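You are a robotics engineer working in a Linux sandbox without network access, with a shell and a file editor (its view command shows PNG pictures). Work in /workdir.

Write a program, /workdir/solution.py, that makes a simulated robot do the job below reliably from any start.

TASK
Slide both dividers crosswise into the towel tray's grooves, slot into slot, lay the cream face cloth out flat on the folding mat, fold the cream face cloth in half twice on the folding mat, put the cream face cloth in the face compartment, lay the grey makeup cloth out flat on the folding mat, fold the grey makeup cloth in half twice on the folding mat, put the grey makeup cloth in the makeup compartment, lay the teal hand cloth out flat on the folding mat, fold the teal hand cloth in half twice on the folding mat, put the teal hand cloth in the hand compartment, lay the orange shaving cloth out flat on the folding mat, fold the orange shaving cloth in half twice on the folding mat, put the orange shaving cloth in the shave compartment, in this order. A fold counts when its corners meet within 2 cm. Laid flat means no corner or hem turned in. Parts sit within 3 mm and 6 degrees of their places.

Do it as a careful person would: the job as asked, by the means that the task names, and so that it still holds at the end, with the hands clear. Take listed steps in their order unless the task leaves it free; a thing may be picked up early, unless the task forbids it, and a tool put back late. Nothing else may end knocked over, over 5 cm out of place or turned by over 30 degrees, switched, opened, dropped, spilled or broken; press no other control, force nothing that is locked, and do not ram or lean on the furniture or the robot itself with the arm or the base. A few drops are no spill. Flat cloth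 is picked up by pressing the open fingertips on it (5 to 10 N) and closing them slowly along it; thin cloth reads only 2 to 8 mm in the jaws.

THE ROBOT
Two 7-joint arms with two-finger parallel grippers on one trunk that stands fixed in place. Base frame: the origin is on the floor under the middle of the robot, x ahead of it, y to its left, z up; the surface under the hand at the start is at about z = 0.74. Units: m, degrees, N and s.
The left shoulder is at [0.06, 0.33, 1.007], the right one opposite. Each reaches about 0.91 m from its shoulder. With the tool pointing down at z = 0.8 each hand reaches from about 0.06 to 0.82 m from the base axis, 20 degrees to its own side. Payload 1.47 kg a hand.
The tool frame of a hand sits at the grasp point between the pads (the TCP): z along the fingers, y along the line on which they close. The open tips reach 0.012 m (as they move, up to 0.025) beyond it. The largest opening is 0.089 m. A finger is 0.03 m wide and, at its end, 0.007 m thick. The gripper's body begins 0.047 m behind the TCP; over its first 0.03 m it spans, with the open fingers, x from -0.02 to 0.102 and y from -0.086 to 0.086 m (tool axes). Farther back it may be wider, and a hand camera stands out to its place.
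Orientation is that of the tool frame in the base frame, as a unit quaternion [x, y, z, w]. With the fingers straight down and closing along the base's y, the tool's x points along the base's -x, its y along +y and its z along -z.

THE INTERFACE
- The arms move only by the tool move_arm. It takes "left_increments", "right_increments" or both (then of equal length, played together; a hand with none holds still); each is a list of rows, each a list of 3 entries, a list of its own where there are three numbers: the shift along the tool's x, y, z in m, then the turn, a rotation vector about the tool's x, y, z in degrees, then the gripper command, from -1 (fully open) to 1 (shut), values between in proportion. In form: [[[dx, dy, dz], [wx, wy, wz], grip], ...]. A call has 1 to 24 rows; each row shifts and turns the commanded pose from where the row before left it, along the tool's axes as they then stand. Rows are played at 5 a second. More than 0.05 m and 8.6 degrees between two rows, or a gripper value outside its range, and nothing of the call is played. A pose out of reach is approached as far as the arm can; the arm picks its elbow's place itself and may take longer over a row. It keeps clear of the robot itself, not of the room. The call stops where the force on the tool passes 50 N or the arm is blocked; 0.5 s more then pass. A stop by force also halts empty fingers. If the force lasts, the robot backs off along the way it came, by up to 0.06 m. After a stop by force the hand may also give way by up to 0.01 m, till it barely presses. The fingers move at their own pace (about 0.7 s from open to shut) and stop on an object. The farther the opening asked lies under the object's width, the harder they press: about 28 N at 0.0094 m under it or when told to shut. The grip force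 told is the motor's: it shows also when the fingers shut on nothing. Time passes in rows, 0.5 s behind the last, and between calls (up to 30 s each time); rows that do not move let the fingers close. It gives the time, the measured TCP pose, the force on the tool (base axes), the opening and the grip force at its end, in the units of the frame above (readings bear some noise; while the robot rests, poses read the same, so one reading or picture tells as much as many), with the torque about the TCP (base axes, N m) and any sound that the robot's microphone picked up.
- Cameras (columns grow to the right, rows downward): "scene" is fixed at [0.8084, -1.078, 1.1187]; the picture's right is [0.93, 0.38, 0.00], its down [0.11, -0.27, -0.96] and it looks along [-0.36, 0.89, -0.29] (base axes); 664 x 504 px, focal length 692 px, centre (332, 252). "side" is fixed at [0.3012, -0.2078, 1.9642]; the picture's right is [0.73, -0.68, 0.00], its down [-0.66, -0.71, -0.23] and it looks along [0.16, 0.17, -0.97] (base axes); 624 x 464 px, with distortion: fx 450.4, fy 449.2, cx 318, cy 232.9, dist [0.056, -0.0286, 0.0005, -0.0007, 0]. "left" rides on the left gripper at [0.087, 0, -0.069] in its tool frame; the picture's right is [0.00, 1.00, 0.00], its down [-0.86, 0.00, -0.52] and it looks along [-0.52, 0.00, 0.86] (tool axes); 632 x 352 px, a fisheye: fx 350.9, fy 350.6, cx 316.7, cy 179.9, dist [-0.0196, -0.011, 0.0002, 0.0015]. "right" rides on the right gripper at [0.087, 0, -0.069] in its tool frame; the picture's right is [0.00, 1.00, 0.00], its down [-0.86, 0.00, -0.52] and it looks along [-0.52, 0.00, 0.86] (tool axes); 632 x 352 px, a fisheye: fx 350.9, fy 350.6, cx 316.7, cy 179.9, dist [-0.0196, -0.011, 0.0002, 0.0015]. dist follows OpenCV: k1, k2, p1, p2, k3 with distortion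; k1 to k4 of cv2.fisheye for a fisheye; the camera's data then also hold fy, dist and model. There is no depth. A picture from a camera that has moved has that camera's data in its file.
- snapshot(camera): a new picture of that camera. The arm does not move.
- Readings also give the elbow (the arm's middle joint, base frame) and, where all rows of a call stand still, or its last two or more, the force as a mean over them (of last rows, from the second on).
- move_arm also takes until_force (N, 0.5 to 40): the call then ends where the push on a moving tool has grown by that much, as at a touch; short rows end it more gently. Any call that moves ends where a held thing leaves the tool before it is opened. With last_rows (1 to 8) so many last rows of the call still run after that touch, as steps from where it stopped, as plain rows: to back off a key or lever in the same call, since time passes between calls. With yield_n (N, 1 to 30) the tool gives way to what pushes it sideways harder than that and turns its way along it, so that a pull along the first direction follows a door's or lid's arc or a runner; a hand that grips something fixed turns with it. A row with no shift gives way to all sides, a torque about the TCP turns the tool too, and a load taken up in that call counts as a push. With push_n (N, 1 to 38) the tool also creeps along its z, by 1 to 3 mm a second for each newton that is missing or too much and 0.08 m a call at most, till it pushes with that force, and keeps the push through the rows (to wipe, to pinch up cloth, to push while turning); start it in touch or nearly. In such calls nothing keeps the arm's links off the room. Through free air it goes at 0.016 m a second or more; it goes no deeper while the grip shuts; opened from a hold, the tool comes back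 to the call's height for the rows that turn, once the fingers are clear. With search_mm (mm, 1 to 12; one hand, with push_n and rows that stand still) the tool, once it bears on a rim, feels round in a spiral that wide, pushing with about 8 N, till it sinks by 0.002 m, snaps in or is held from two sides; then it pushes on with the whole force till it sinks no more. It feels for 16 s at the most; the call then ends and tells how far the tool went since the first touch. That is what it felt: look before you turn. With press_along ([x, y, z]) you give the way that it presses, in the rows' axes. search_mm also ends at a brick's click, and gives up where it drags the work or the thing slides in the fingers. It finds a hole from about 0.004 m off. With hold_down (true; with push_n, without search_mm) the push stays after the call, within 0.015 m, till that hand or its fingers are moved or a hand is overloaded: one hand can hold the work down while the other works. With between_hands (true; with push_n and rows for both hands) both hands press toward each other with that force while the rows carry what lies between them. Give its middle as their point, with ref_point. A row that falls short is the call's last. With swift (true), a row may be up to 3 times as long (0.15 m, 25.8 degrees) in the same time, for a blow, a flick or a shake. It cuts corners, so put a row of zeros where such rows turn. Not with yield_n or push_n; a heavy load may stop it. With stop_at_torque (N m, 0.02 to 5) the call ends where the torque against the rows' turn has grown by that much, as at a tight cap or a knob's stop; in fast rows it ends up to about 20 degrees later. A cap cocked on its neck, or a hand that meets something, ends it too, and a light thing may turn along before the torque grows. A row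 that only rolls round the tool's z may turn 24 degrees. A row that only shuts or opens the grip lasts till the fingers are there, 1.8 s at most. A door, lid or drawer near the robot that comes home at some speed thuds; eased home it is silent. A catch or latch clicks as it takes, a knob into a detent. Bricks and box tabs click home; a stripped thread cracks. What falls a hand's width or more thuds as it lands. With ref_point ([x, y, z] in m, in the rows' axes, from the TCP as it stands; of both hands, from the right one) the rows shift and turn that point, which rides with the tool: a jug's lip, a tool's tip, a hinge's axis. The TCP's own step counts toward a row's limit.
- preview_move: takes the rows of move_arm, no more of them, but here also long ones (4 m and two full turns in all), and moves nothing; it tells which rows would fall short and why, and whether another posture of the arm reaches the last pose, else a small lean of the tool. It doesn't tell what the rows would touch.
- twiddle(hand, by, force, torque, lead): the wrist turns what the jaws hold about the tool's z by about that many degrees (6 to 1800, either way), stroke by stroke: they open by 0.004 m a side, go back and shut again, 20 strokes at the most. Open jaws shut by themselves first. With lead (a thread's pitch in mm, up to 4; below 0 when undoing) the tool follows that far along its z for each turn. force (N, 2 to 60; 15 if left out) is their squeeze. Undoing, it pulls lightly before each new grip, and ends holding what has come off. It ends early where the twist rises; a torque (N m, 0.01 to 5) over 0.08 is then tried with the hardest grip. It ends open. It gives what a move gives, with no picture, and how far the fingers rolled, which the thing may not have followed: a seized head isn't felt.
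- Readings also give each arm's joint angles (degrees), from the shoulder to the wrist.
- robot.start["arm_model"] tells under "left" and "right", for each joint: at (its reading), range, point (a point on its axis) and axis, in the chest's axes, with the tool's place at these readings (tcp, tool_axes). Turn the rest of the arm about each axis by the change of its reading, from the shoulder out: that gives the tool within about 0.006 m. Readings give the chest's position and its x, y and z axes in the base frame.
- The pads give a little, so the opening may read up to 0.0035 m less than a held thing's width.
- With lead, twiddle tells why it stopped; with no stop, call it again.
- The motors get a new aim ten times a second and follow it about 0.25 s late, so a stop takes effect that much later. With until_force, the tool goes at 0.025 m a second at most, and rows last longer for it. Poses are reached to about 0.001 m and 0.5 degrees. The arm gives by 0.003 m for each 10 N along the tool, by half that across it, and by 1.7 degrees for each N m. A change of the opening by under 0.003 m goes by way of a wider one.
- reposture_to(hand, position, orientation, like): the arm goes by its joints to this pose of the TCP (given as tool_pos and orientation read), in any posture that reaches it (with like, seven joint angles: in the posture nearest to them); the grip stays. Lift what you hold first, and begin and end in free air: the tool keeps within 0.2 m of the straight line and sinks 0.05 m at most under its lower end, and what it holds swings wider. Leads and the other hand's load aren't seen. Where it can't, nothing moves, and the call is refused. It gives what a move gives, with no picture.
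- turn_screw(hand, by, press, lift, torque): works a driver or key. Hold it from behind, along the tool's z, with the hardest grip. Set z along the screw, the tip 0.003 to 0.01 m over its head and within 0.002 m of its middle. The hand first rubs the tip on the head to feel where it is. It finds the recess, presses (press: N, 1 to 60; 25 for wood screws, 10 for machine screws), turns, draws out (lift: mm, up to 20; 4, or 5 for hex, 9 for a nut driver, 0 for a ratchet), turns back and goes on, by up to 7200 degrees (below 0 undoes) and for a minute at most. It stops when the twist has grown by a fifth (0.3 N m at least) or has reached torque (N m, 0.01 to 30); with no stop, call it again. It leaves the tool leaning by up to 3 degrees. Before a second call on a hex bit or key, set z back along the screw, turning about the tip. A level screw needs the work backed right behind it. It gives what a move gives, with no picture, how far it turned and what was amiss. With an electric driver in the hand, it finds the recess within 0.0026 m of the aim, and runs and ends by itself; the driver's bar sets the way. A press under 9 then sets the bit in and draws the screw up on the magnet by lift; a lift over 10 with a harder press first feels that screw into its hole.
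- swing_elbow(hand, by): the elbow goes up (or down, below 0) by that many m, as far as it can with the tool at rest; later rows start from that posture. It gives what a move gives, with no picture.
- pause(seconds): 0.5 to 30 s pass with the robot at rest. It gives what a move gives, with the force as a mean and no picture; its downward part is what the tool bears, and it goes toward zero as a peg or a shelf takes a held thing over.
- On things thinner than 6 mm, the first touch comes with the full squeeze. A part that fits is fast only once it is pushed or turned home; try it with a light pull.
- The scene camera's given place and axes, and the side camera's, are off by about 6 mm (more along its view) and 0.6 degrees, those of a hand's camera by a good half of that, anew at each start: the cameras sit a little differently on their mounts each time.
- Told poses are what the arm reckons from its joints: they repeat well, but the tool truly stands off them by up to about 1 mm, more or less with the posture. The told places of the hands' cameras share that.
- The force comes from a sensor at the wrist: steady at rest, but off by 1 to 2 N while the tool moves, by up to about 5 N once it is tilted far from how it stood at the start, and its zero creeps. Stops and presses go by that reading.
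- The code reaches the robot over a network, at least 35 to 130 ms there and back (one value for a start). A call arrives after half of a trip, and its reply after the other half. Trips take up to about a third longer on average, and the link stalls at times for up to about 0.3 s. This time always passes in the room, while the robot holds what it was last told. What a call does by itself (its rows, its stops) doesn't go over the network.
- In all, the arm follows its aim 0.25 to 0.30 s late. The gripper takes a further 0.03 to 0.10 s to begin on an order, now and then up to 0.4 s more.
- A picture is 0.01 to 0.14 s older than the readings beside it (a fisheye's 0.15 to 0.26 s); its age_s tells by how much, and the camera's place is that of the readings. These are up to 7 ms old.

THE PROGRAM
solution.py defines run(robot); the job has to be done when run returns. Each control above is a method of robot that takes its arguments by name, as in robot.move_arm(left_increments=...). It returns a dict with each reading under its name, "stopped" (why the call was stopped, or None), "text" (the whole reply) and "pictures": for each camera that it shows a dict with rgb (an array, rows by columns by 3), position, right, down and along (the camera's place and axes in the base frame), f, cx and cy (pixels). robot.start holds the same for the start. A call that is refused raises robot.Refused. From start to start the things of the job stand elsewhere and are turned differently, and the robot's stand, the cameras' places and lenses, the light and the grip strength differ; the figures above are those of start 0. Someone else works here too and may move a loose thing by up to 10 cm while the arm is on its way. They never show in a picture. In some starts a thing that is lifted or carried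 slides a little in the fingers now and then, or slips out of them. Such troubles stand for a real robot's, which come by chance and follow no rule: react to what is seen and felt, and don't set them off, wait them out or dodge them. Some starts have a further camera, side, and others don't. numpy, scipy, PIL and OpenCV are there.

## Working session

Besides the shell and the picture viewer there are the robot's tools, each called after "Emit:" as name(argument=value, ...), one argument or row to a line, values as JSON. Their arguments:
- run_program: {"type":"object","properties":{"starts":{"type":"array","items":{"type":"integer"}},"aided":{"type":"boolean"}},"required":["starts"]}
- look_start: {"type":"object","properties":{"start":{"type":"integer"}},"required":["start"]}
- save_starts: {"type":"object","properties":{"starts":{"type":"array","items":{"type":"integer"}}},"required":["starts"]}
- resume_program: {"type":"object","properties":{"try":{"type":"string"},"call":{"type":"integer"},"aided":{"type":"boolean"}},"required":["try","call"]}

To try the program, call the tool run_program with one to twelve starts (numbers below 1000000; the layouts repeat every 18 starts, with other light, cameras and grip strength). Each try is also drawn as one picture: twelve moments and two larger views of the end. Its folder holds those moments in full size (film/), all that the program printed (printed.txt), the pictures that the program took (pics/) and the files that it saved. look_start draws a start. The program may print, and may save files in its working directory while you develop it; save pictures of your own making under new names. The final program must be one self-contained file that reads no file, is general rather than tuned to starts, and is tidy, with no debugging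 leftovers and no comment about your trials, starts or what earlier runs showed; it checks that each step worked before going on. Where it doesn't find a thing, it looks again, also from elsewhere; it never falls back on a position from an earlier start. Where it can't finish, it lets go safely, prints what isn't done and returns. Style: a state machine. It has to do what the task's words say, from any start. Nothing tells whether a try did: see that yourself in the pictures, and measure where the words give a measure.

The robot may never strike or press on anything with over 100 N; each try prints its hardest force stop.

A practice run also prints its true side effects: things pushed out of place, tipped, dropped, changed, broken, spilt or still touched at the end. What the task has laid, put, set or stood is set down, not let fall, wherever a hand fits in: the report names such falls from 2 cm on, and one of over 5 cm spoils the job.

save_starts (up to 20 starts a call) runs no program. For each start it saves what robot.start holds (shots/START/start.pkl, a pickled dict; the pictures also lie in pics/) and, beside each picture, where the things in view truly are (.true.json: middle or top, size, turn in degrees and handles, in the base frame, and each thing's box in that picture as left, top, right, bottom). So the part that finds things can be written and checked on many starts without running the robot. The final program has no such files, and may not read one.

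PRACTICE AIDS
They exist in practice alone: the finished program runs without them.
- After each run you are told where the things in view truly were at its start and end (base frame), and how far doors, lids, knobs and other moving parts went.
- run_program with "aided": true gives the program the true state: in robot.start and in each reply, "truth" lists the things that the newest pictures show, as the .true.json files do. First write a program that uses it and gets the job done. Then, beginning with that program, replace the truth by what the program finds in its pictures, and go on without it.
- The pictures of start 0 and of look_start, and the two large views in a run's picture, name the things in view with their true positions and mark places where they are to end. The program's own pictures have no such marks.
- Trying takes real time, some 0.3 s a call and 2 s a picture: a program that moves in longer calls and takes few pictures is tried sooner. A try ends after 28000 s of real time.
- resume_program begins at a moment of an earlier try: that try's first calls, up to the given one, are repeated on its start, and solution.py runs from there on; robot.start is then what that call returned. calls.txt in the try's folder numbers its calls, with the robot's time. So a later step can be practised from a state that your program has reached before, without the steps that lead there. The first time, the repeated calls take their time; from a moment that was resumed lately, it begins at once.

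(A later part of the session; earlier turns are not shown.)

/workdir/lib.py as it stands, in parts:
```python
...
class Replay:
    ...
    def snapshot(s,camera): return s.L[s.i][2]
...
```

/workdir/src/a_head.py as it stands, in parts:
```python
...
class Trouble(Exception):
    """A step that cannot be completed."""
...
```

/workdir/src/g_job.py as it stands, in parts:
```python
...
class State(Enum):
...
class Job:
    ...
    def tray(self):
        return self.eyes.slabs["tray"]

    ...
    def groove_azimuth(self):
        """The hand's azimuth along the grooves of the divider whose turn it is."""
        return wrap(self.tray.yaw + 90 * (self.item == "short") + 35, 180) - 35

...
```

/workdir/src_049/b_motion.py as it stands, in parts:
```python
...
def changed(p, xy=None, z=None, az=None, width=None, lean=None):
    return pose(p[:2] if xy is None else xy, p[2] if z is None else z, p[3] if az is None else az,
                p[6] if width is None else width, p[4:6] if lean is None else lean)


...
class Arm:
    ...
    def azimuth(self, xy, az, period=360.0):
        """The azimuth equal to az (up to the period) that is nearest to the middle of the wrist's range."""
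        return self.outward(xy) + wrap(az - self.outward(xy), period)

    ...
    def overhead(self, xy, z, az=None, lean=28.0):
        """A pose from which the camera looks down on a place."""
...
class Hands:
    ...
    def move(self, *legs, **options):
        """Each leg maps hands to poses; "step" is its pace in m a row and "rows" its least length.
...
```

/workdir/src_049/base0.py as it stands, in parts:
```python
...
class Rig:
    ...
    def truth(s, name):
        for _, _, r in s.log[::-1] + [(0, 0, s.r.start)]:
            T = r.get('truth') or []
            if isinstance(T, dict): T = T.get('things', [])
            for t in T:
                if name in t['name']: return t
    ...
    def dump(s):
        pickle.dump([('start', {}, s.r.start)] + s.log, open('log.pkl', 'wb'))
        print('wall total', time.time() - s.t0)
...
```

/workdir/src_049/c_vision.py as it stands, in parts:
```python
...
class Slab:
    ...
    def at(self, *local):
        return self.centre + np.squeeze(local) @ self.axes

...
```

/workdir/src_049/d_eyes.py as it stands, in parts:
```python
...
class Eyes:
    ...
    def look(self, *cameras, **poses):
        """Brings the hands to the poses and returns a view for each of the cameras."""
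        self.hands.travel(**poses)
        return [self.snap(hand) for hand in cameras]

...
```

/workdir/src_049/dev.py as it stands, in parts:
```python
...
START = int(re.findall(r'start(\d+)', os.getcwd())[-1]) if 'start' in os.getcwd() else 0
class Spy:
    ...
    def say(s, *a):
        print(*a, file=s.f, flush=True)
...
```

```bash
cd /workdir && cp -r src src_052; cat src/c_vision*; grep -n "def spot_dividers" -A22 src/d_eyes*; cat b.sh; ls src; cat src/x4* src/x1*
```

```text
# ---------------------------------------------------------------- cameras

class Slab:
    """A level rectangle: its centre, its yaw in degrees, its half sizes and the height of its top."""

    def __init__(self, centre, yaw, half, z):
        self.centre, self.yaw, self.half, self.z = np.array(centre, float), float(yaw), np.array(half, float), z
        self.axes = np.array([direction(yaw), direction(yaw + 90)])

    def at(self, *local):
        return self.centre + np.squeeze(local) @ self.axes

    def local(self, xy):
        return (np.asarray(xy) - self.centre) @ self.axes.T

    def outside(self, xy):
        """How far points lie outside; negative inside."""
        return (np.abs(self.local(xy)) - self.half).max(-1)

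    def midline(self, share):
        """Points along a share of the line through the centre in the yaw's direction."""
        return self.centre + np.outer(np.linspace(-share, share, 9) * self.half[0], self.axes[0])

    def placed(self, x, y, yaw):
        return Slab((x, y), yaw, self.half, self.z)


class Grid:
    """A level raster: rows run along the yaw's direction and columns to its left."""

    def __init__(self, centre, half, z, cell=0.001, yaw=0.0):
        self.frame, self.cell = Slab(centre, yaw, np.broadcast_to(half, 2), z), cell
        shape = np.round(2 * self.frame.half / cell).astype(int) + 1
        self.xy = self.frame.at(np.stack(np.indices(shape), -1) * cell - self.frame.half)
        self.points = np.dstack([self.xy, np.full(shape, z)])

    def disc(self, diameter):
        return cv2.getStructuringElement(cv2.MORPH_ELLIPSE, (int(diameter / self.cell) | 1,) * 2)

    def blob(self, mask, thinnest):
        """The largest part of a mask, without holes and without streaks thinner than the given width."""
        parts, count = ndimage.label(cv2.morphologyEx(mask.astype(np.uint8), cv2.MORPH_OPEN, self.disc(thinnest)))
        if count == 0:
            return np.zeros_like(mask)
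        core = parts == 1 + np.argmax(np.bincount(parts.ravel())[1:])
        return ndimage.binary_fill_holes(mask & (cv2.dilate(core.astype(np.uint8), self.disc(thinnest)) > 0))

    def snug(self, mask, rgb):
        """The mask with its border moved to where the colour is halfway between those of its two sides."""
        def blur(image):
            return cv2.GaussianBlur(image, (0, 0), 0.004 / self.cell).reshape(image.shape)

        seen, rgb = np.isfinite(rgb[..., 0]), np.nan_to_num(rgb)
        sides = [cv2.erode((side & seen).astype(np.float32), self.disc(0.009))[..., None] for side in (mask, ~mask)]
        inner, outer = (blur(rgb * side) / (blur(side) + 1e-9) for side in sides)
        border = (sum(sides) == 0) & (np.minimum(*map(blur, sides)) > 0.001)
        return np.where(border[..., 0] & seen, ((rgb - 0.45 * inner - 0.55 * outer) * (inner - outer)).sum(-1) > 0, mask)

    def area(self, mask):
        return mask.sum() * self.cell ** 2

    def outline(self, mask):
        """The border of a mask's largest part: points 1 mm apart, counter-clockwise."""
        contours = cv2.findContours(mask.astype(np.uint8), cv2.RETR_EXTERNAL, cv2.CHAIN_APPROX_NONE)[0]
        columns, rows = max(contours, key=cv2.contourArea)[:, 0].T
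        points = ndimage.gaussian_filter1d(self.xy[rows, columns], 1.5, axis=0, mode="wrap")
        if cv2.contourArea(points.astype(np.float32), True) < 0:
            points = points[::-1]
        points = np.vstack([points, points[:1]])
        way = np.r_[0, np.cumsum(np.linalg.norm(np.diff(points, axis=0), axis=1))]
        return np.column_stack([np.interp(np.arange(0, way[-1], 0.001), way, c) for c in points.T])


class View:
    """A picture of a hand camera, with the table's colour and a correction of the camera's seat on its mount."""

    def __init__(self, picture, white, mount):
        self.picture = picture
        self.focal = np.array([picture["f"], picture["fy"]])
        self.centre = np.array([picture["cx"], picture["cy"]])
        self.told = Rotation.from_matrix(np.column_stack([picture[k] for k in ("right", "down", "along")]))
        self.seat(mount)
        self.rgb = ((picture["rgb"] + 4.0) / (white + 4.0)).astype(np.float32)
        self.glare = 250 / (white.max() + 4.0)
        overexposed = (picture["rgb"].max(2) >= 250) & (self.rgb.min(2) > 0.7 * self.glare)
        self.rgb[overexposed] = self.rgb[overexposed].max(1, keepdims=True)

    def seat(self, mount):
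        self.place = self.picture["position"] + self.told.apply(mount[:3])
        self.axes = (self.told * Rotation.from_rotvec(mount[3:])).as_matrix()

    def hide(self, points):
        """Blanks what lies behind the convex body of these points."""
        if ((points - self.place) @ self.axes[:, 2]).max() > 0:
            mask = np.zeros(self.rgb.shape[:2], np.uint8)
            cv2.fillConvexPoly(mask, cv2.convexHull(self.pixels(points).round().astype(np.int32)), 1)
            self.rgb[mask > 0] = np.nan

    def bend(self, angle):
        return angle * np.polyval(np.r_[self.picture["dist"][::-1], 1], angle ** 2)

    def pixels(self, points):
        local = (np.asarray(points) - self.place) @ self.axes
        radius = np.hypot(local[..., 0], local[..., 1]) + 1e-12
        angle = np.minimum(np.arctan2(radius, local[..., 2]), 1.4)
        return local[..., :2] * (self.bend(angle) / radius)[..., None] * self.focal + self.centre

    def rays(self, pixels):
        flat = (np.asarray(pixels) - self.centre) / self.focal
        bent = np.linalg.norm(flat, axis=-1) + 1e-12
        angle = bent
        for _ in range(8):
            angle = angle + bent - self.bend(angle)
        return np.concatenate([flat * (np.sin(angle) / bent)[..., None], np.cos(angle)[..., None]], -1) @ self.axes.T

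    def on_plane(self, pixels, z):
        rays = self.rays(pixels)
        return self.place[:2] + rays[..., :2] * ((z - self.place[2]) / rays[..., 2])[..., None]

    def sample(self, points):
        """Colours relative to the table's at an array (rows, columns, 3) of points; NaN where unseen."""
        where = self.pixels(points).astype(np.float32)
        return cv2.remap(self.rgb, where[..., 0], where[..., 1], cv2.INTER_LINEAR, borderValue=(np.nan,) * 3)


def composite(views, grid):
    """The grid's colours, each from the nearest camera that sees it."""
    samples = np.array([view.sample(grid.points) for view in views])
    far = np.array([np.linalg.norm(grid.xy - view.place[:2], axis=-1) for view in views]) + 9 * np.isnan(samples[..., 0])
    return np.take_along_axis(samples, far.argmin(0)[None, ..., None], 0)[0]


def tones(rgb):
    """Log brightness, red over green, and yellow over blue less the yellowing of shadows."""
    r, g, b = np.moveaxis(np.log(rgb), -1, 0)
    brightness = (r + g + b) / 3
    return np.stack([brightness, r - g, (r + g) / 2 - b + 0.1 * brightness], -1)


def shows(rgb, *names):
    """Where the colours are nearest to one of the named surfaces."""
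    misfit = (((tones(rgb)[..., None, :] - np.float32(list(TONES.values()))) * np.float32([0.05, 1.5, 1])) ** 2).sum(-1)
    return np.isin(misfit.argmin(-1), [list(TONES).index(name) for name in names]) & np.isfinite(rgb[..., 0])


def peak(values):
    """The index of each row's maximum, between whole numbers."""
    index = np.nan_to_num(values[:, 1:-1], nan=-np.inf).argmax(1) + 1
    a, b, c = (values[np.arange(len(values)), index + k] for k in (-1, 0, 1))
    return index + np.clip(np.nan_to_num(0.5 * (a - c) / (a - 2 * b + c - 1e-12)), -1, 1)


def border_pixels(view, slab, name, reach):
    """Where the borders of the mat or the tray show in a view: (axis, sign, height, pixels) for each side."""
    sides, across = [], np.arange(-reach - 0.005, reach + 0.005, 0.0005)
    for axis, sign in ((0, 1), (0, -1), (1, 1), (1, -1)):
        z = TABLE_Z if sign * slab.local(view.place[:2])[axis] > slab.half[axis] else slab.z
        out = sign * slab.axes[axis]
        feet = slab.centre + out * slab.half[axis] + np.outer(
            np.linspace(-0.92, 0.92, 30) * slab.half[1 - axis], slab.axes[1 - axis])
        rgb = np.mean([view.sample(lifted(feet[:, None] + across[:, None] * out + shift * left_of(out), z))
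                       for shift in (-0.003, -0.001, 0.001, 0.003)], 0)
        contrast = rgb @ ((-1, 0, 1) if name == "tray" else (0, 0, 1))
        index = 10 + peak(ndimage.gaussian_filter1d(contrast, 1.5, axis=1, order=1)[:, 10:-10])
        rows, whole = np.arange(len(feet)), index.round().astype(int)
        inner, outer = (rows, whole - 7), (rows, whole + 7)
        good = shows(rgb[inner], *SURFACES[name]) & (contrast[outer] > contrast[inner] + 0.12)
        good &= shows(rgb[outer], "table", "cream") | (shows(rgb[outer], "mat") & (name != "mat"))
        points = feet + np.outer(across[0] + 0.0005 * index, out)
        sides.append((axis, sign, z, view.pixels(lifted(points[good], z))))
    return sides


def border_misfit(view, slab, sides):
    return np.concatenate([sign * slab.local(view.on_plane(pixels, z))[:, axis] - slab.half[axis]
                           for axis, sign, z, pixels in sides])


def fit_slab(slab, name, views):
    """Moves a slab onto its borders in the views; returns the misfit of its worst side, and the slab."""
    for reach in (0.02, 0.008):
        borders = [(view, border_pixels(view, slab, name, reach)) for view in views]
        side_of = np.concatenate([np.full(len(side[3]), k) for _, sides in borders for k, side in enumerate(sides)])
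        seen = np.flatnonzero(np.bincount(side_of, minlength=4) >= 4)
        if len(seen) < 3:
            return np.inf, slab
        fit = optimize.least_squares(
            lambda x: np.concatenate([border_misfit(view, slab.placed(*x), sides) for view, sides in borders]),
            np.r_[slab.centre, slab.yaw], loss="soft_l1", f_scale=0.001, x_scale=[0.001, 0.001, 0.2], ftol=1e-4)
        slab = slab.placed(*fit.x)
    return max(np.median(np.abs(fit.fun[side_of == k])) for k in seen), slab


def likeliest(grid, evidence, half):
    """The centre and yaw of the rectangle that covers the most evidence."""
    stencil, best = Grid((0, 0), 0.3, 0, grid.cell), []
    for yaw in range(-90, 90, 3):
        inside = Slab((0, 0), yaw, half, 0).outside(stencil.xy) < 0
        score = cv2.filter2D(evidence.astype(np.float32), -1, (inside / inside.sum()).astype(np.float32),
                             borderType=cv2.BORDER_CONSTANT)
        best.append((score.max(), yaw, grid.xy.reshape(-1, 2)[score.argmax()]))
    _, yaw, centre = max(best)
    return centre, yaw


86:    def spot_dividers(self, views):
87-        """The rough centre and yaw of the dividers that stand outside the tray."""
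88-        grid = table_grid(0.772)
89-        rgb = composite(views, grid)
90-        free = (self.slabs["tray"].outside(grid.xy) > 0.005) & (self.table.outside(grid.xy) < 0)
91-        return likeliest(grid, shows(rgb, "divider", "tray", "cream") & (tones(rgb)[..., 0] < -0.8) & free, (0.17, 0.03))
92-
93-    def silhouette(self, colour, views, grid):
94-        """Where every view that sees the spot shows the cloth of this colour, and where no view sees.
95-
96-        Overexposed, the cream cloth looks like the table, so glare on the mat or in the tray counts as cream.
97-        In the tray the lower layers lie in shadow, so brightness counts for little there."""
98-        evening = 0.8 if self.slabs["tray"].outside(grid.frame.centre) < 0 else 0
99-        may_glare = (colour == "cream") & (np.min([slab.outside(grid.xy) for slab in self.slabs.values()], 0) < -0.004)
100-        mask = unseen = True
101-        for view in views:
102-            rgb = cv2.GaussianBlur(view.sample(grid.points), (3, 3), 0)
103-            glare = may_glare & shows(rgb, "table") & (rgb.max(-1) > 0.93 * view.glare)
104-            evened = rgb / rgb.mean(-1, keepdims=True) ** evening
105-            mask &= grid.snug(shows(rgb, colour) | glare, evened) | np.isnan(rgb[..., 0])
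106-            unseen &= np.isnan(rgb[..., 0])
107-        unseen |= self.table.outside(grid.xy) > 0
108-        return grid.blob(mask & ~unseen, 0.013), unseen
#!/bin/sh
cd /workdir; if [ -n "$1" ]; then cat src/[a-z]_*.py src/dev.py src/q.py src/$1.py > solution.py; else cat src/[a-z]_*.py | sed -e '/^ *self\.note(/d' -e '/^    def note(self/,+2d' > solution.py; fi; python lint.py
a_head.py
b_motion.py
base0.py
c_vision.py
d_eyes.py
dev.py
e_outline.py
g_job.py
kin.py
p1.py
p2.py
p3.py
p4.py
p5.py
p6.py
p7.py
p8.py
q.py
x1.py
x2.py
x3.py
x4.py
x5.py
x6.py
class Exp(Dev):
    LIMIT=900; SNAP=()
    def run(s):
        restore(s,f'045_start{START}'); s.todo=['long']; state=State.RECOVER
        while state is not State.NEXT_ITEM: state=s.step(state)
class Exp(Dev):
    LIMIT=500; SNAP=()
    def __init__(s,r): super().__init__(r); s.todo=s.todo[:2]
    def review(s): return State.DONE
```

```bash
cd /workdir && sed -n 1,85p src/d_eyes.py; grep -n "def top_edges" -A48 src/*.py | cut -d- -f3- ; cat src/dev.py src/q.py; cat lib.py | head -60
```

```text
def gripper_parts(width):
    """Convex bodies, in the tool frame, around the pads, the knuckles and, last, the rest of the hand."""
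    def body(*sections):
        return np.array([(x, y, z) for xs, ys, z in sections for x in xs for y in ys])

    tip, half = tip_reach(width) + 0.002, width / 2
    waist = ((-0.017, 0.017), (half - 0.002, half + 0.017), tip - 0.042)
    pad = body(((-0.013, 0.013), (half - 0.002, half + 0.009), tip), waist)
    knuckle = body(waist, ((-0.020, 0.020), (half - 0.008, half + 0.025), tip - 0.055))
    palm = body(*[((-0.05, 0.11), (-0.08, 0.08), z) for z in (-0.04, -0.35)])
    return pad, pad * [1, -1, 1], knuckle, knuckle * [1, -1, 1], palm


def table_grid(z):
    return Grid((0.55, 0.0), (0.5, 0.95), z, 0.005)


class Eyes:
    """Takes pictures with the hand cameras and keeps the places of the mat and the tray up to date."""

    def __init__(self, robot, hands):
        self.robot, self.hands = robot, hands
        self.white, self.mount = {}, {hand: np.zeros(6) for hand in HANDS}
        self.slabs, self.table = {}, None

    def snap(self, hand):
        picture = self.robot.snapshot(camera=hand)["pictures"][hand]
        if hand not in self.white:
            colours = picture["rgb"].reshape(-1, 3)
            self.white[hand] = np.median(colours[colours.min(1) >= np.percentile(colours.min(1), 80)], 0)
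        view = View(picture, self.white[hand], self.mount[hand])
        view.hand = hand
        for owner in HANDS:
            for part in gripper_parts(self.hands.width(owner))[:-1 if owner == hand else None]:
                view.hide(self.hands.rotation(owner).apply(part) + self.hands.reading[owner + "_tool_pos"])
        return view

    def look(self, *cameras, **poses):
        """Brings the hands to the poses and returns a view for each of the cameras."""
        self.hands.travel(**poses)
        return [self.snap(hand) for hand in cameras]

    def update(self, name, views, afresh=False):
        """Measures the mat or the tray, near its last place or else anywhere; tells whether it was found."""
        fits = [] if afresh else [fit_slab(self.slabs[name], name, views)]
        if afresh or fits[0][0] > 0.003:
            half, z = SLABS[name]
            grid = table_grid(z)
            rgb = composite(views, grid)
            centre, yaw = likeliest(grid, shows(rgb, *SURFACES[name]) - 0.5 * shows(rgb, "table", "divider"), half)
            fits += [fit_slab(Slab(centre, wrap(yaw + turn, 180), half, z), name, views) for turn in (0, 90)]
        misfit, slab = min(fits, key=lambda fit: fit[0])
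        found = misfit < (0.007 if self.mount["right"].any() else 0.016)
        if found:
            self.slabs[name] = slab
        return found

    def calibrate(self, views):
        """Finds how the cameras sit on the hands, so that all views agree on the mat and the tray."""
        def apply(x):
            self.mount = {"left": x[:6], "right": x[6:12]}
            self.slabs = {name: slab.placed(*p) for (name, slab), p in zip(self.slabs.items(), x[12:].reshape(2, 3))}
            for view in views:
                view.seat(self.mount[view.hand])

        def misfit(x):
            apply(x)
            return np.concatenate([border_misfit(view, self.slabs[name], sides) for view, name, sides in borders]
                                  + [x[:12] * np.tile(np.repeat([0.3, 0.17], 3), 2)])

        x = np.concatenate([self.mount[hand] for hand in HANDS] + [np.r_[s.centre, s.yaw] for s in self.slabs.values()])
        for reach in (0.012, 0.004):
            borders = [(view, name, border_pixels(view, slab, name, reach))
                       for view in views for name, slab in self.slabs.items()]
            x = optimize.least_squares(misfit, x, loss="soft_l1", f_scale=0.0005, ftol=1e-4,
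                                       x_scale=np.r_[np.full(12, 0.001), [0.001, 0.001, 0.2] * 2]).x
            apply(x)

    def mark_table(self):
        """Marks the work area round the mat; it begins where the mat or the tray does, whichever is nearer."""
        mat, tray = self.slabs["mat"], self.slabs["tray"]
        ahead = direction(wrap(mat.yaw, 90))
        near = min(s.centre @ ahead - np.abs(s.axes @ ahead) @ s.half for s in (mat, tray)) - 0.002
        self.table = Slab(mat.centre + ahead * (near + 0.3 - mat.centre @ ahead), heading(ahead), (0.3, 0.7), TABLE_Z)

src/d_eyes.py:146:def top_edges(view, centre):
    """The long straight streaks near a place that, seen from above, have the colour of a standing divider."""
    grid = Grid(centre, 0.25, DIVIDER_Z)
    rgb = cv2.GaussianBlur(view.sample(grid.points), (3, 3), 0)
    brightness, red, yellow = np.moveaxis(np.nan_to_num(tones(rgb)), -1, 0)
    ridge = cv2.morphologyEx(red - 0.45 * yellow, cv2.MORPH_TOPHAT, grid.disc(0.017))
    points, edges = grid.xy[(ridge > 0.09) & (brightness < -0.6) & (red > 0.13) & (red < 0.42)], []
    for _ in range(7):
        if len(points) < 300:
            break
        offsets = np.round((points[::3] - centre) @ direction(np.arange(0, 180, 0.5)) / 0.002).astype(int) + 200
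        votes = ndimage.uniform_filter1d(np.array([np.bincount(o, minlength=401) for o in offsets.T], float), 3)
        angle, offset = np.unravel_index(votes.argmax(), votes.shape)
        across = np.abs((points - centre) @ direction(angle / 2) - (offset - 200) * 0.002)
        line, points = points[across < 0.005], points[across > 0.015]
        middle, along = line.mean(0), np.linalg.eigh(np.cov(line.T))[1][:, 1]
        way = np.sort((line - middle) @ along)
        streak = max(np.split(way, np.flatnonzero(np.diff(way) > 0.025) + 1), key=np.ptp)
        if len(np.unique(streak // 0.002)) > 70:
            edges.append(Slab(middle + along * streak[[0, -1]].mean(), heading(along), (np.ptp(streak) / 2, 0), DIVIDER_Z))
    return edges


def read_labels(view, tray):
    """Which quarter of the tray bears which word, as signs along the tray's axes."""
    def pattern(ink):
        strokes = (np.diff(1 * (ink > 0.5)) > 0).sum(1)
        rows, columns = np.nonzero((ink > 0.5) & (ndimage.median_filter(strokes, 5) >= 0.3 * strokes.max())[:, None])
        if len(rows) < 20:
            raise Trouble("the tray's labels can't be read")
        crop = cv2.resize(ink[rows.min():rows.max() + 1, columns.min():columns.max() + 1], (96, 16),
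                          interpolation=cv2.INTER_AREA)
        crop = cv2.GaussianBlur(crop, (0, 0), 1.5)
        return unit((crop - crop.mean()).ravel()), np.log((np.ptp(columns) + 1) / (np.ptp(rows) + 1))

    words = [pattern(cv2.putText(np.zeros((120, 500), np.uint8), word.upper(), (20, 80), cv2.FONT_HERSHEY_TRIPLEX,
                                 2, 1, 3).astype(np.float32)) for word in COMPARTMENTS.values()]
    quarters, inks = [np.array(q) for q in ((1, 1), (1, -1), (-1, 1), (-1, -1))], []
    for quarter in quarters:
        red = view.sample(Grid(tray.at(quarter * (tray.half / 2 - 0.002)), 0.07, FLOOR_Z, yaw=tray.yaw).points)[..., 0]
        red = np.nan_to_num(red, nan=np.nanmedian(red))[::-1, ::-1].copy()
        ink = 1 - red / cv2.morphologyEx(red, cv2.MORPH_CLOSE, np.ones((11, 11)))
        inks.append(np.clip(ink / np.percentile(ink, 99), 0, 1))
    best = None
    for turn in range(4):
        scores = np.array([[seen @ word - 0.5 * abs(shape - word_shape) for word, word_shape in words]
                           for seen, shape in (pattern(np.rot90(ink, turn)) for ink in inks)])
        order = optimize.linear_sum_assignment(-scores.T)[1]
        total = scores[order, range(4)].sum()
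import time, os, pickle, re
START = int(re.findall(r'start(\d+)', os.getcwd())[-1]) if 'start' in os.getcwd() else 0
class Spy:
    def __init__(s, robot):
        s.r = robot; s.start = robot.start; s.Refused = robot.Refused; s.log = [('start', {}, robot.start)]; s.t0 = time.time()
        s.f = open('trace.txt', 'w'); s.T = {}; s.note(robot.start); s.now = robot.start.get('time', 0)
        if 'arm_model' not in s.start:
            s.start = dict(s.start); s.start.update(robot.pause(seconds=0.5)); s.start['arm_model'] = pickle.load(open('/workdir/shots/0/start.pkl', 'rb'))['arm_model']
    def note(s, r):
        for t in r.get('truth') or []: s.T[t['name']] = t
    def truth(s, name):
        for k, t in s.T.items():
            if name in k: return t
    def say(s, *a):
        print(*a, file=s.f, flush=True)
    def __getattr__(s, name):
        def f(**kw):
            t = time.time()
            try: r = getattr(s.r, name)(**kw)
            except s.r.Refused as e:
                s.say('REFUSED', name, e); raise
            s.log.append((name, kw, r)); s.note(r); s.now = r.get('time', s.now)
            hs = [h for h in ('left', 'right') if h + '_increments' in kw or kw.get('hand') == h]
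            ex = {k: v for k, v in r.items() if not k.startswith(('left_', 'right_', 'chest')) and k not in ('stopped', 'text', 'time', 'truth', 'pictures', 'taken') and 'joints allow' not in k}
            s.say(f"#{len(s.log)-1} {name[:4]} t={s.now} w={time.time()-t:.0f}", *[f"{k[:1] if 'incr' in k else k}={len(v) if 'incr' in k else v}" for k, v in kw.items() if k not in ('position','orientation','like')],
                  *[f"{h[0].upper()}{r[h+'_tool_pos']} F{r[h+'_force']} w{r[h+'_grip_width']} g{r[h+'_finger_force']}".replace(', ', ',') for h in hs if h+'_tool_pos' in r], (r.get('stopped') or '')[:90], ex or '')
            return r
        return f
    def dump(s):
        pickle.dump(s.log, open('log.pkl', 'wb')); print('wall', round(time.time() - s.t0), 'began', time.strftime('%H:%M:%S', time.gmtime(s.t0)))
def save_eyes(E):
    pickle.dump(dict(white=E.white,mount=E.mount,slabs={k:(s.centre,s.yaw,s.half,s.z) for k,s in E.slabs.items()}),open('eyes.pkl','wb'))
np.set_printoptions(precision=4,suppress=True,linewidth=200,legacy='1.25')
import traceback
DATA=[]; T={}
class Dev(Job):
    SNAP=('held','scoop','free','f1','f2','laid'); LIMIT=900; LOOPS=4
    def true(s):
        S=s.robot
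        t=S.truth(s.item) if s.todo else None
        if not t: return ''
        if s.item in DIVIDERS:
            tr=S.truth('face compartment'); return f"{((np.array(t['centre'])-tr['top']-[.0905,-.0855,.0225])*1e3).round(1)} yaw{t['yaw']} tilt{t['tilt']} trayyaw{tr['yaw']}"
        c=np.array(t['own_corners']); m=np.array(S.truth('folding mat')['top']); d=np.sort([distance(c[i],c[j]) for i in range(4) for j in range(i)])
        return f"{((c-m)*1e3).round().astype(int).tolist()} open{t['lies_open']} top{round((t['top_z']-.743)*1e3)} d{(d*1e3).round().astype(int).tolist()}".replace(', ',',')
    def rec(s,tag,*a):
        t=s.robot.truth(s.item) if s.todo else None
        if t and 'own_corners' in t:
            DATA.append(dict(item=s.item,tag=tag,a=a,call=len(s.robot.log)-1,t=s.robot.now,c=np.array(t['own_corners'])-s.robot.truth('folding mat')['top'],top=t['top_z']-.743,open=t['lies_open'],T=dict(T),seen=None if s.corners is None else s.mat.local(s.corners),mid=t['centre'],comp=s.robot.truth(COMPARTMENTS[s.item]+' comp')['top']))
            pickle.dump(DATA,open('data.pkl','wb'))
    def note(s,*a):
        s.rec(*a)
        s.robot.say('   .',*[round(x,4) if isinstance(x,float) else x for x in a],'|',s.true() if a[0] not in ('rect','edge','box','inside','held','free','f1','f2','laid','hang','scoop','pinch') else '')
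        if s.SNAP and a[0] in s.SNAP: s.robot.snapshot(camera='right' if a[0]!='hang' else 'scene')
    def tune(s): pass
    def step(s,state):
        S=s.robot; item=s.todo[0] if s.todo else ''
        if state is State.FIND_CLOTH and not s.tries(state): s.tune()
        if S.now>s.LIMIT or os.path.exists('/workdir/STOP'): raise Trouble('dev limit')
        if item in COMPARTMENTS and max(s.tries(State.DRAW_OUT),s.tries(State.SPREAD)-3,s.tries(State.FOLD_ONCE)+2)>s.LOOPS and state is State.INSPECT: raise Trouble('dev loops')
        if item in DIVIDERS and s.tries(state)>8: raise Trouble('dev loops')
        n=super().step(state)
        keep=s.todo; s.todo=[item] if item else []; s.rec(state.name,n.name); S.say(f'@{len(S.log)-1} t={S.now:.0f}',item,state.name,'->',n.name,s.true()); s.todo=keep
        if state is State.SURVEY:
            save_eyes(s.eyes); t=S.truth('folding mat')
            if t and len(s.eyes.slabs)>1: S.say('   . cal',*[(((s.eyes.slabs[n].centre-t['top'][:2]-o)*1e3).round(1),round(s.eyes.slabs[n].yaw,2)) for n,o in (('mat',0),('tray',[.065,-.39]))])
        return n
def run(robot):
    cv2.setNumThreads(1)
    S = Spy(robot)
    try: Exp(S).run()
    except Exception: S.say(traceback.format_exc()); print('CRASH',traceback.format_exc()[-400:])
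    finally: S.dump()
def restore(s,run):
    d=pickle.load(open(f'/workdir/runs/{run}/eyes.pkl','rb')); E=s.eyes; E.white,E.mount=d['white'],d['mount']; E.slabs={k:Slab(*v) for k,v in d['slabs'].items()}; E.mark_table()
    s.quarters={'face':np.array([-1,1]),'makeup':np.array([-1,-1]),'hand':np.array([1,1]),'shave':np.array([1,-1])}
import glob,pickle,json
exec(''.join(open(f).read() for f in sorted(glob.glob('/workdir/src/[a-z]_*.py'))))
from mont import mont
def truth(s):
    T={}
    for f in glob.glob(f'/workdir/shots/{s%18}/pics/*.true.json'):
        for t in json.load(open(f))['things']: T[t['name']]=t
    return T
def load(r): return pickle.load(open(f'/workdir/runs/{r}/log.pkl','rb'))
def u8(a): return np.nan_to_num(a).clip(0,255).astype(np.uint8)[...,::-1].copy()
np.set_printoptions(precision=3,suppress=True,linewidth=200)
class Replay:
    """Eyes on a logged run"""
    def __init__(s,run):
        s.L=load(run); s.start=s.L[0][2]; s.H=Hands(s); s.E=Eyes(s,s.H)
        try: d=pickle.load(open(f'/workdir/runs/{run}/eyes.pkl','rb')); s.E.white,s.E.mount=d['white'],d['mount']; s.E.slabs={k:Slab(*v) for k,v in d['slabs'].items()}
        except FileNotFoundError: pass
    def snapshot(s,camera): return s.L[s.i][2]
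    def view(s,i):
        s.i=i; s.H.reading=[r for n,k,r in s.L[:i+1] if 'left_tool_pos' in r][-1]
        return s.E.snap(list(s.L[i][2]['pictures'])[0])
    def truth(s,i,name):
        for n,k,r in s.L[i::-1]:
            for t in r.get('truth') or []:
                if name in t['name']: return t
def show(rgb): return u8(rgb*170)
PAL=np.array([[200,200,200],[90,60,40],[40,120,160],[170,240,250],[140,120,120],[130,140,20],[20,90,230],[20,70,90],[0,0,120],[255,0,255],[0,255,0]],np.uint8)
def lab(rgb):
    o=np.zeros(rgb.shape,np.uint8)
    for i,n in enumerate(TONES): o[shows(rgb,n)]=PAL[i]
    return o
def cache(*tags,f='cache.pkl'):
    out=[]
    for o in pickle.load(open('/workdir/'+f,'rb')):
        if o['tag'] in tags:
            vs=[]
            for d in o['views']: v=View.__new__(View); v.__dict__=d; vs.append(v)
            out.append(dict(o,views=vs))
    return out
```

```bash
cd /workdir && cat > src/x7.py <<'E'
class Exp(Dev):
    LIMIT=700; SNAP=()
    def __init__(s,r):
        super().__init__(r); s.todo=s.todo[:2]; s.rng=np.random.default_rng(START); s.victim='short' if START%2 else 'long'; s.dropped=False
    def review(s): return State.DONE
    def insert_divider(s):
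        if s.item!=s.victim or s.dropped: return super().insert_divider()
        s.dropped=True; H=s.hands; a=H.at['right']; b=changed(a,xy=s.tray.centre); c=changed(b,az=s.groove_azimuth())
        k=(START//2)%6
        f=[0.0,0.05,0.2,0.45,0.75,1.4 if s.item=='long' else 0.1][k]+s.rng.uniform(-.03,.03)
        P=lambda f: a+(b-a)*f if f<=1 else b+(c-b)*(f-1)
        p=changed(P(f),lean=(s.rng.uniform(-6,6),s.rng.uniform(-3,3)))
        H.move(dict(right=p),dict(right=changed(p+P(f+.06)-P(f),width=.02),rows=3))
        s.robot.pause(seconds=1); s.robot.snapshot(camera='scene'); s.robot.snapshot(camera='right')
        t=s.robot.truth(s.item); s.robot.say('DROPPED',len(s.robot.log)-1,s.item,round(f,2),t)
        pickle.dump((s.item,H.at['right']),open('drop.pkl','wb'))
        arm=s.arms['right']; ce=np.array(t['centre'][:2])
        for d,z in ((0,.93),(0,1.0),(.05,.93)):
            s.eyes.look('right',right=arm.overhead(ce-(d,0),z,arm.azimuth(ce,t['yaw']+90,180),31))
        raise Trouble('dev')
E
./b.sh x7
```

```text
built ok 1725 lines
```

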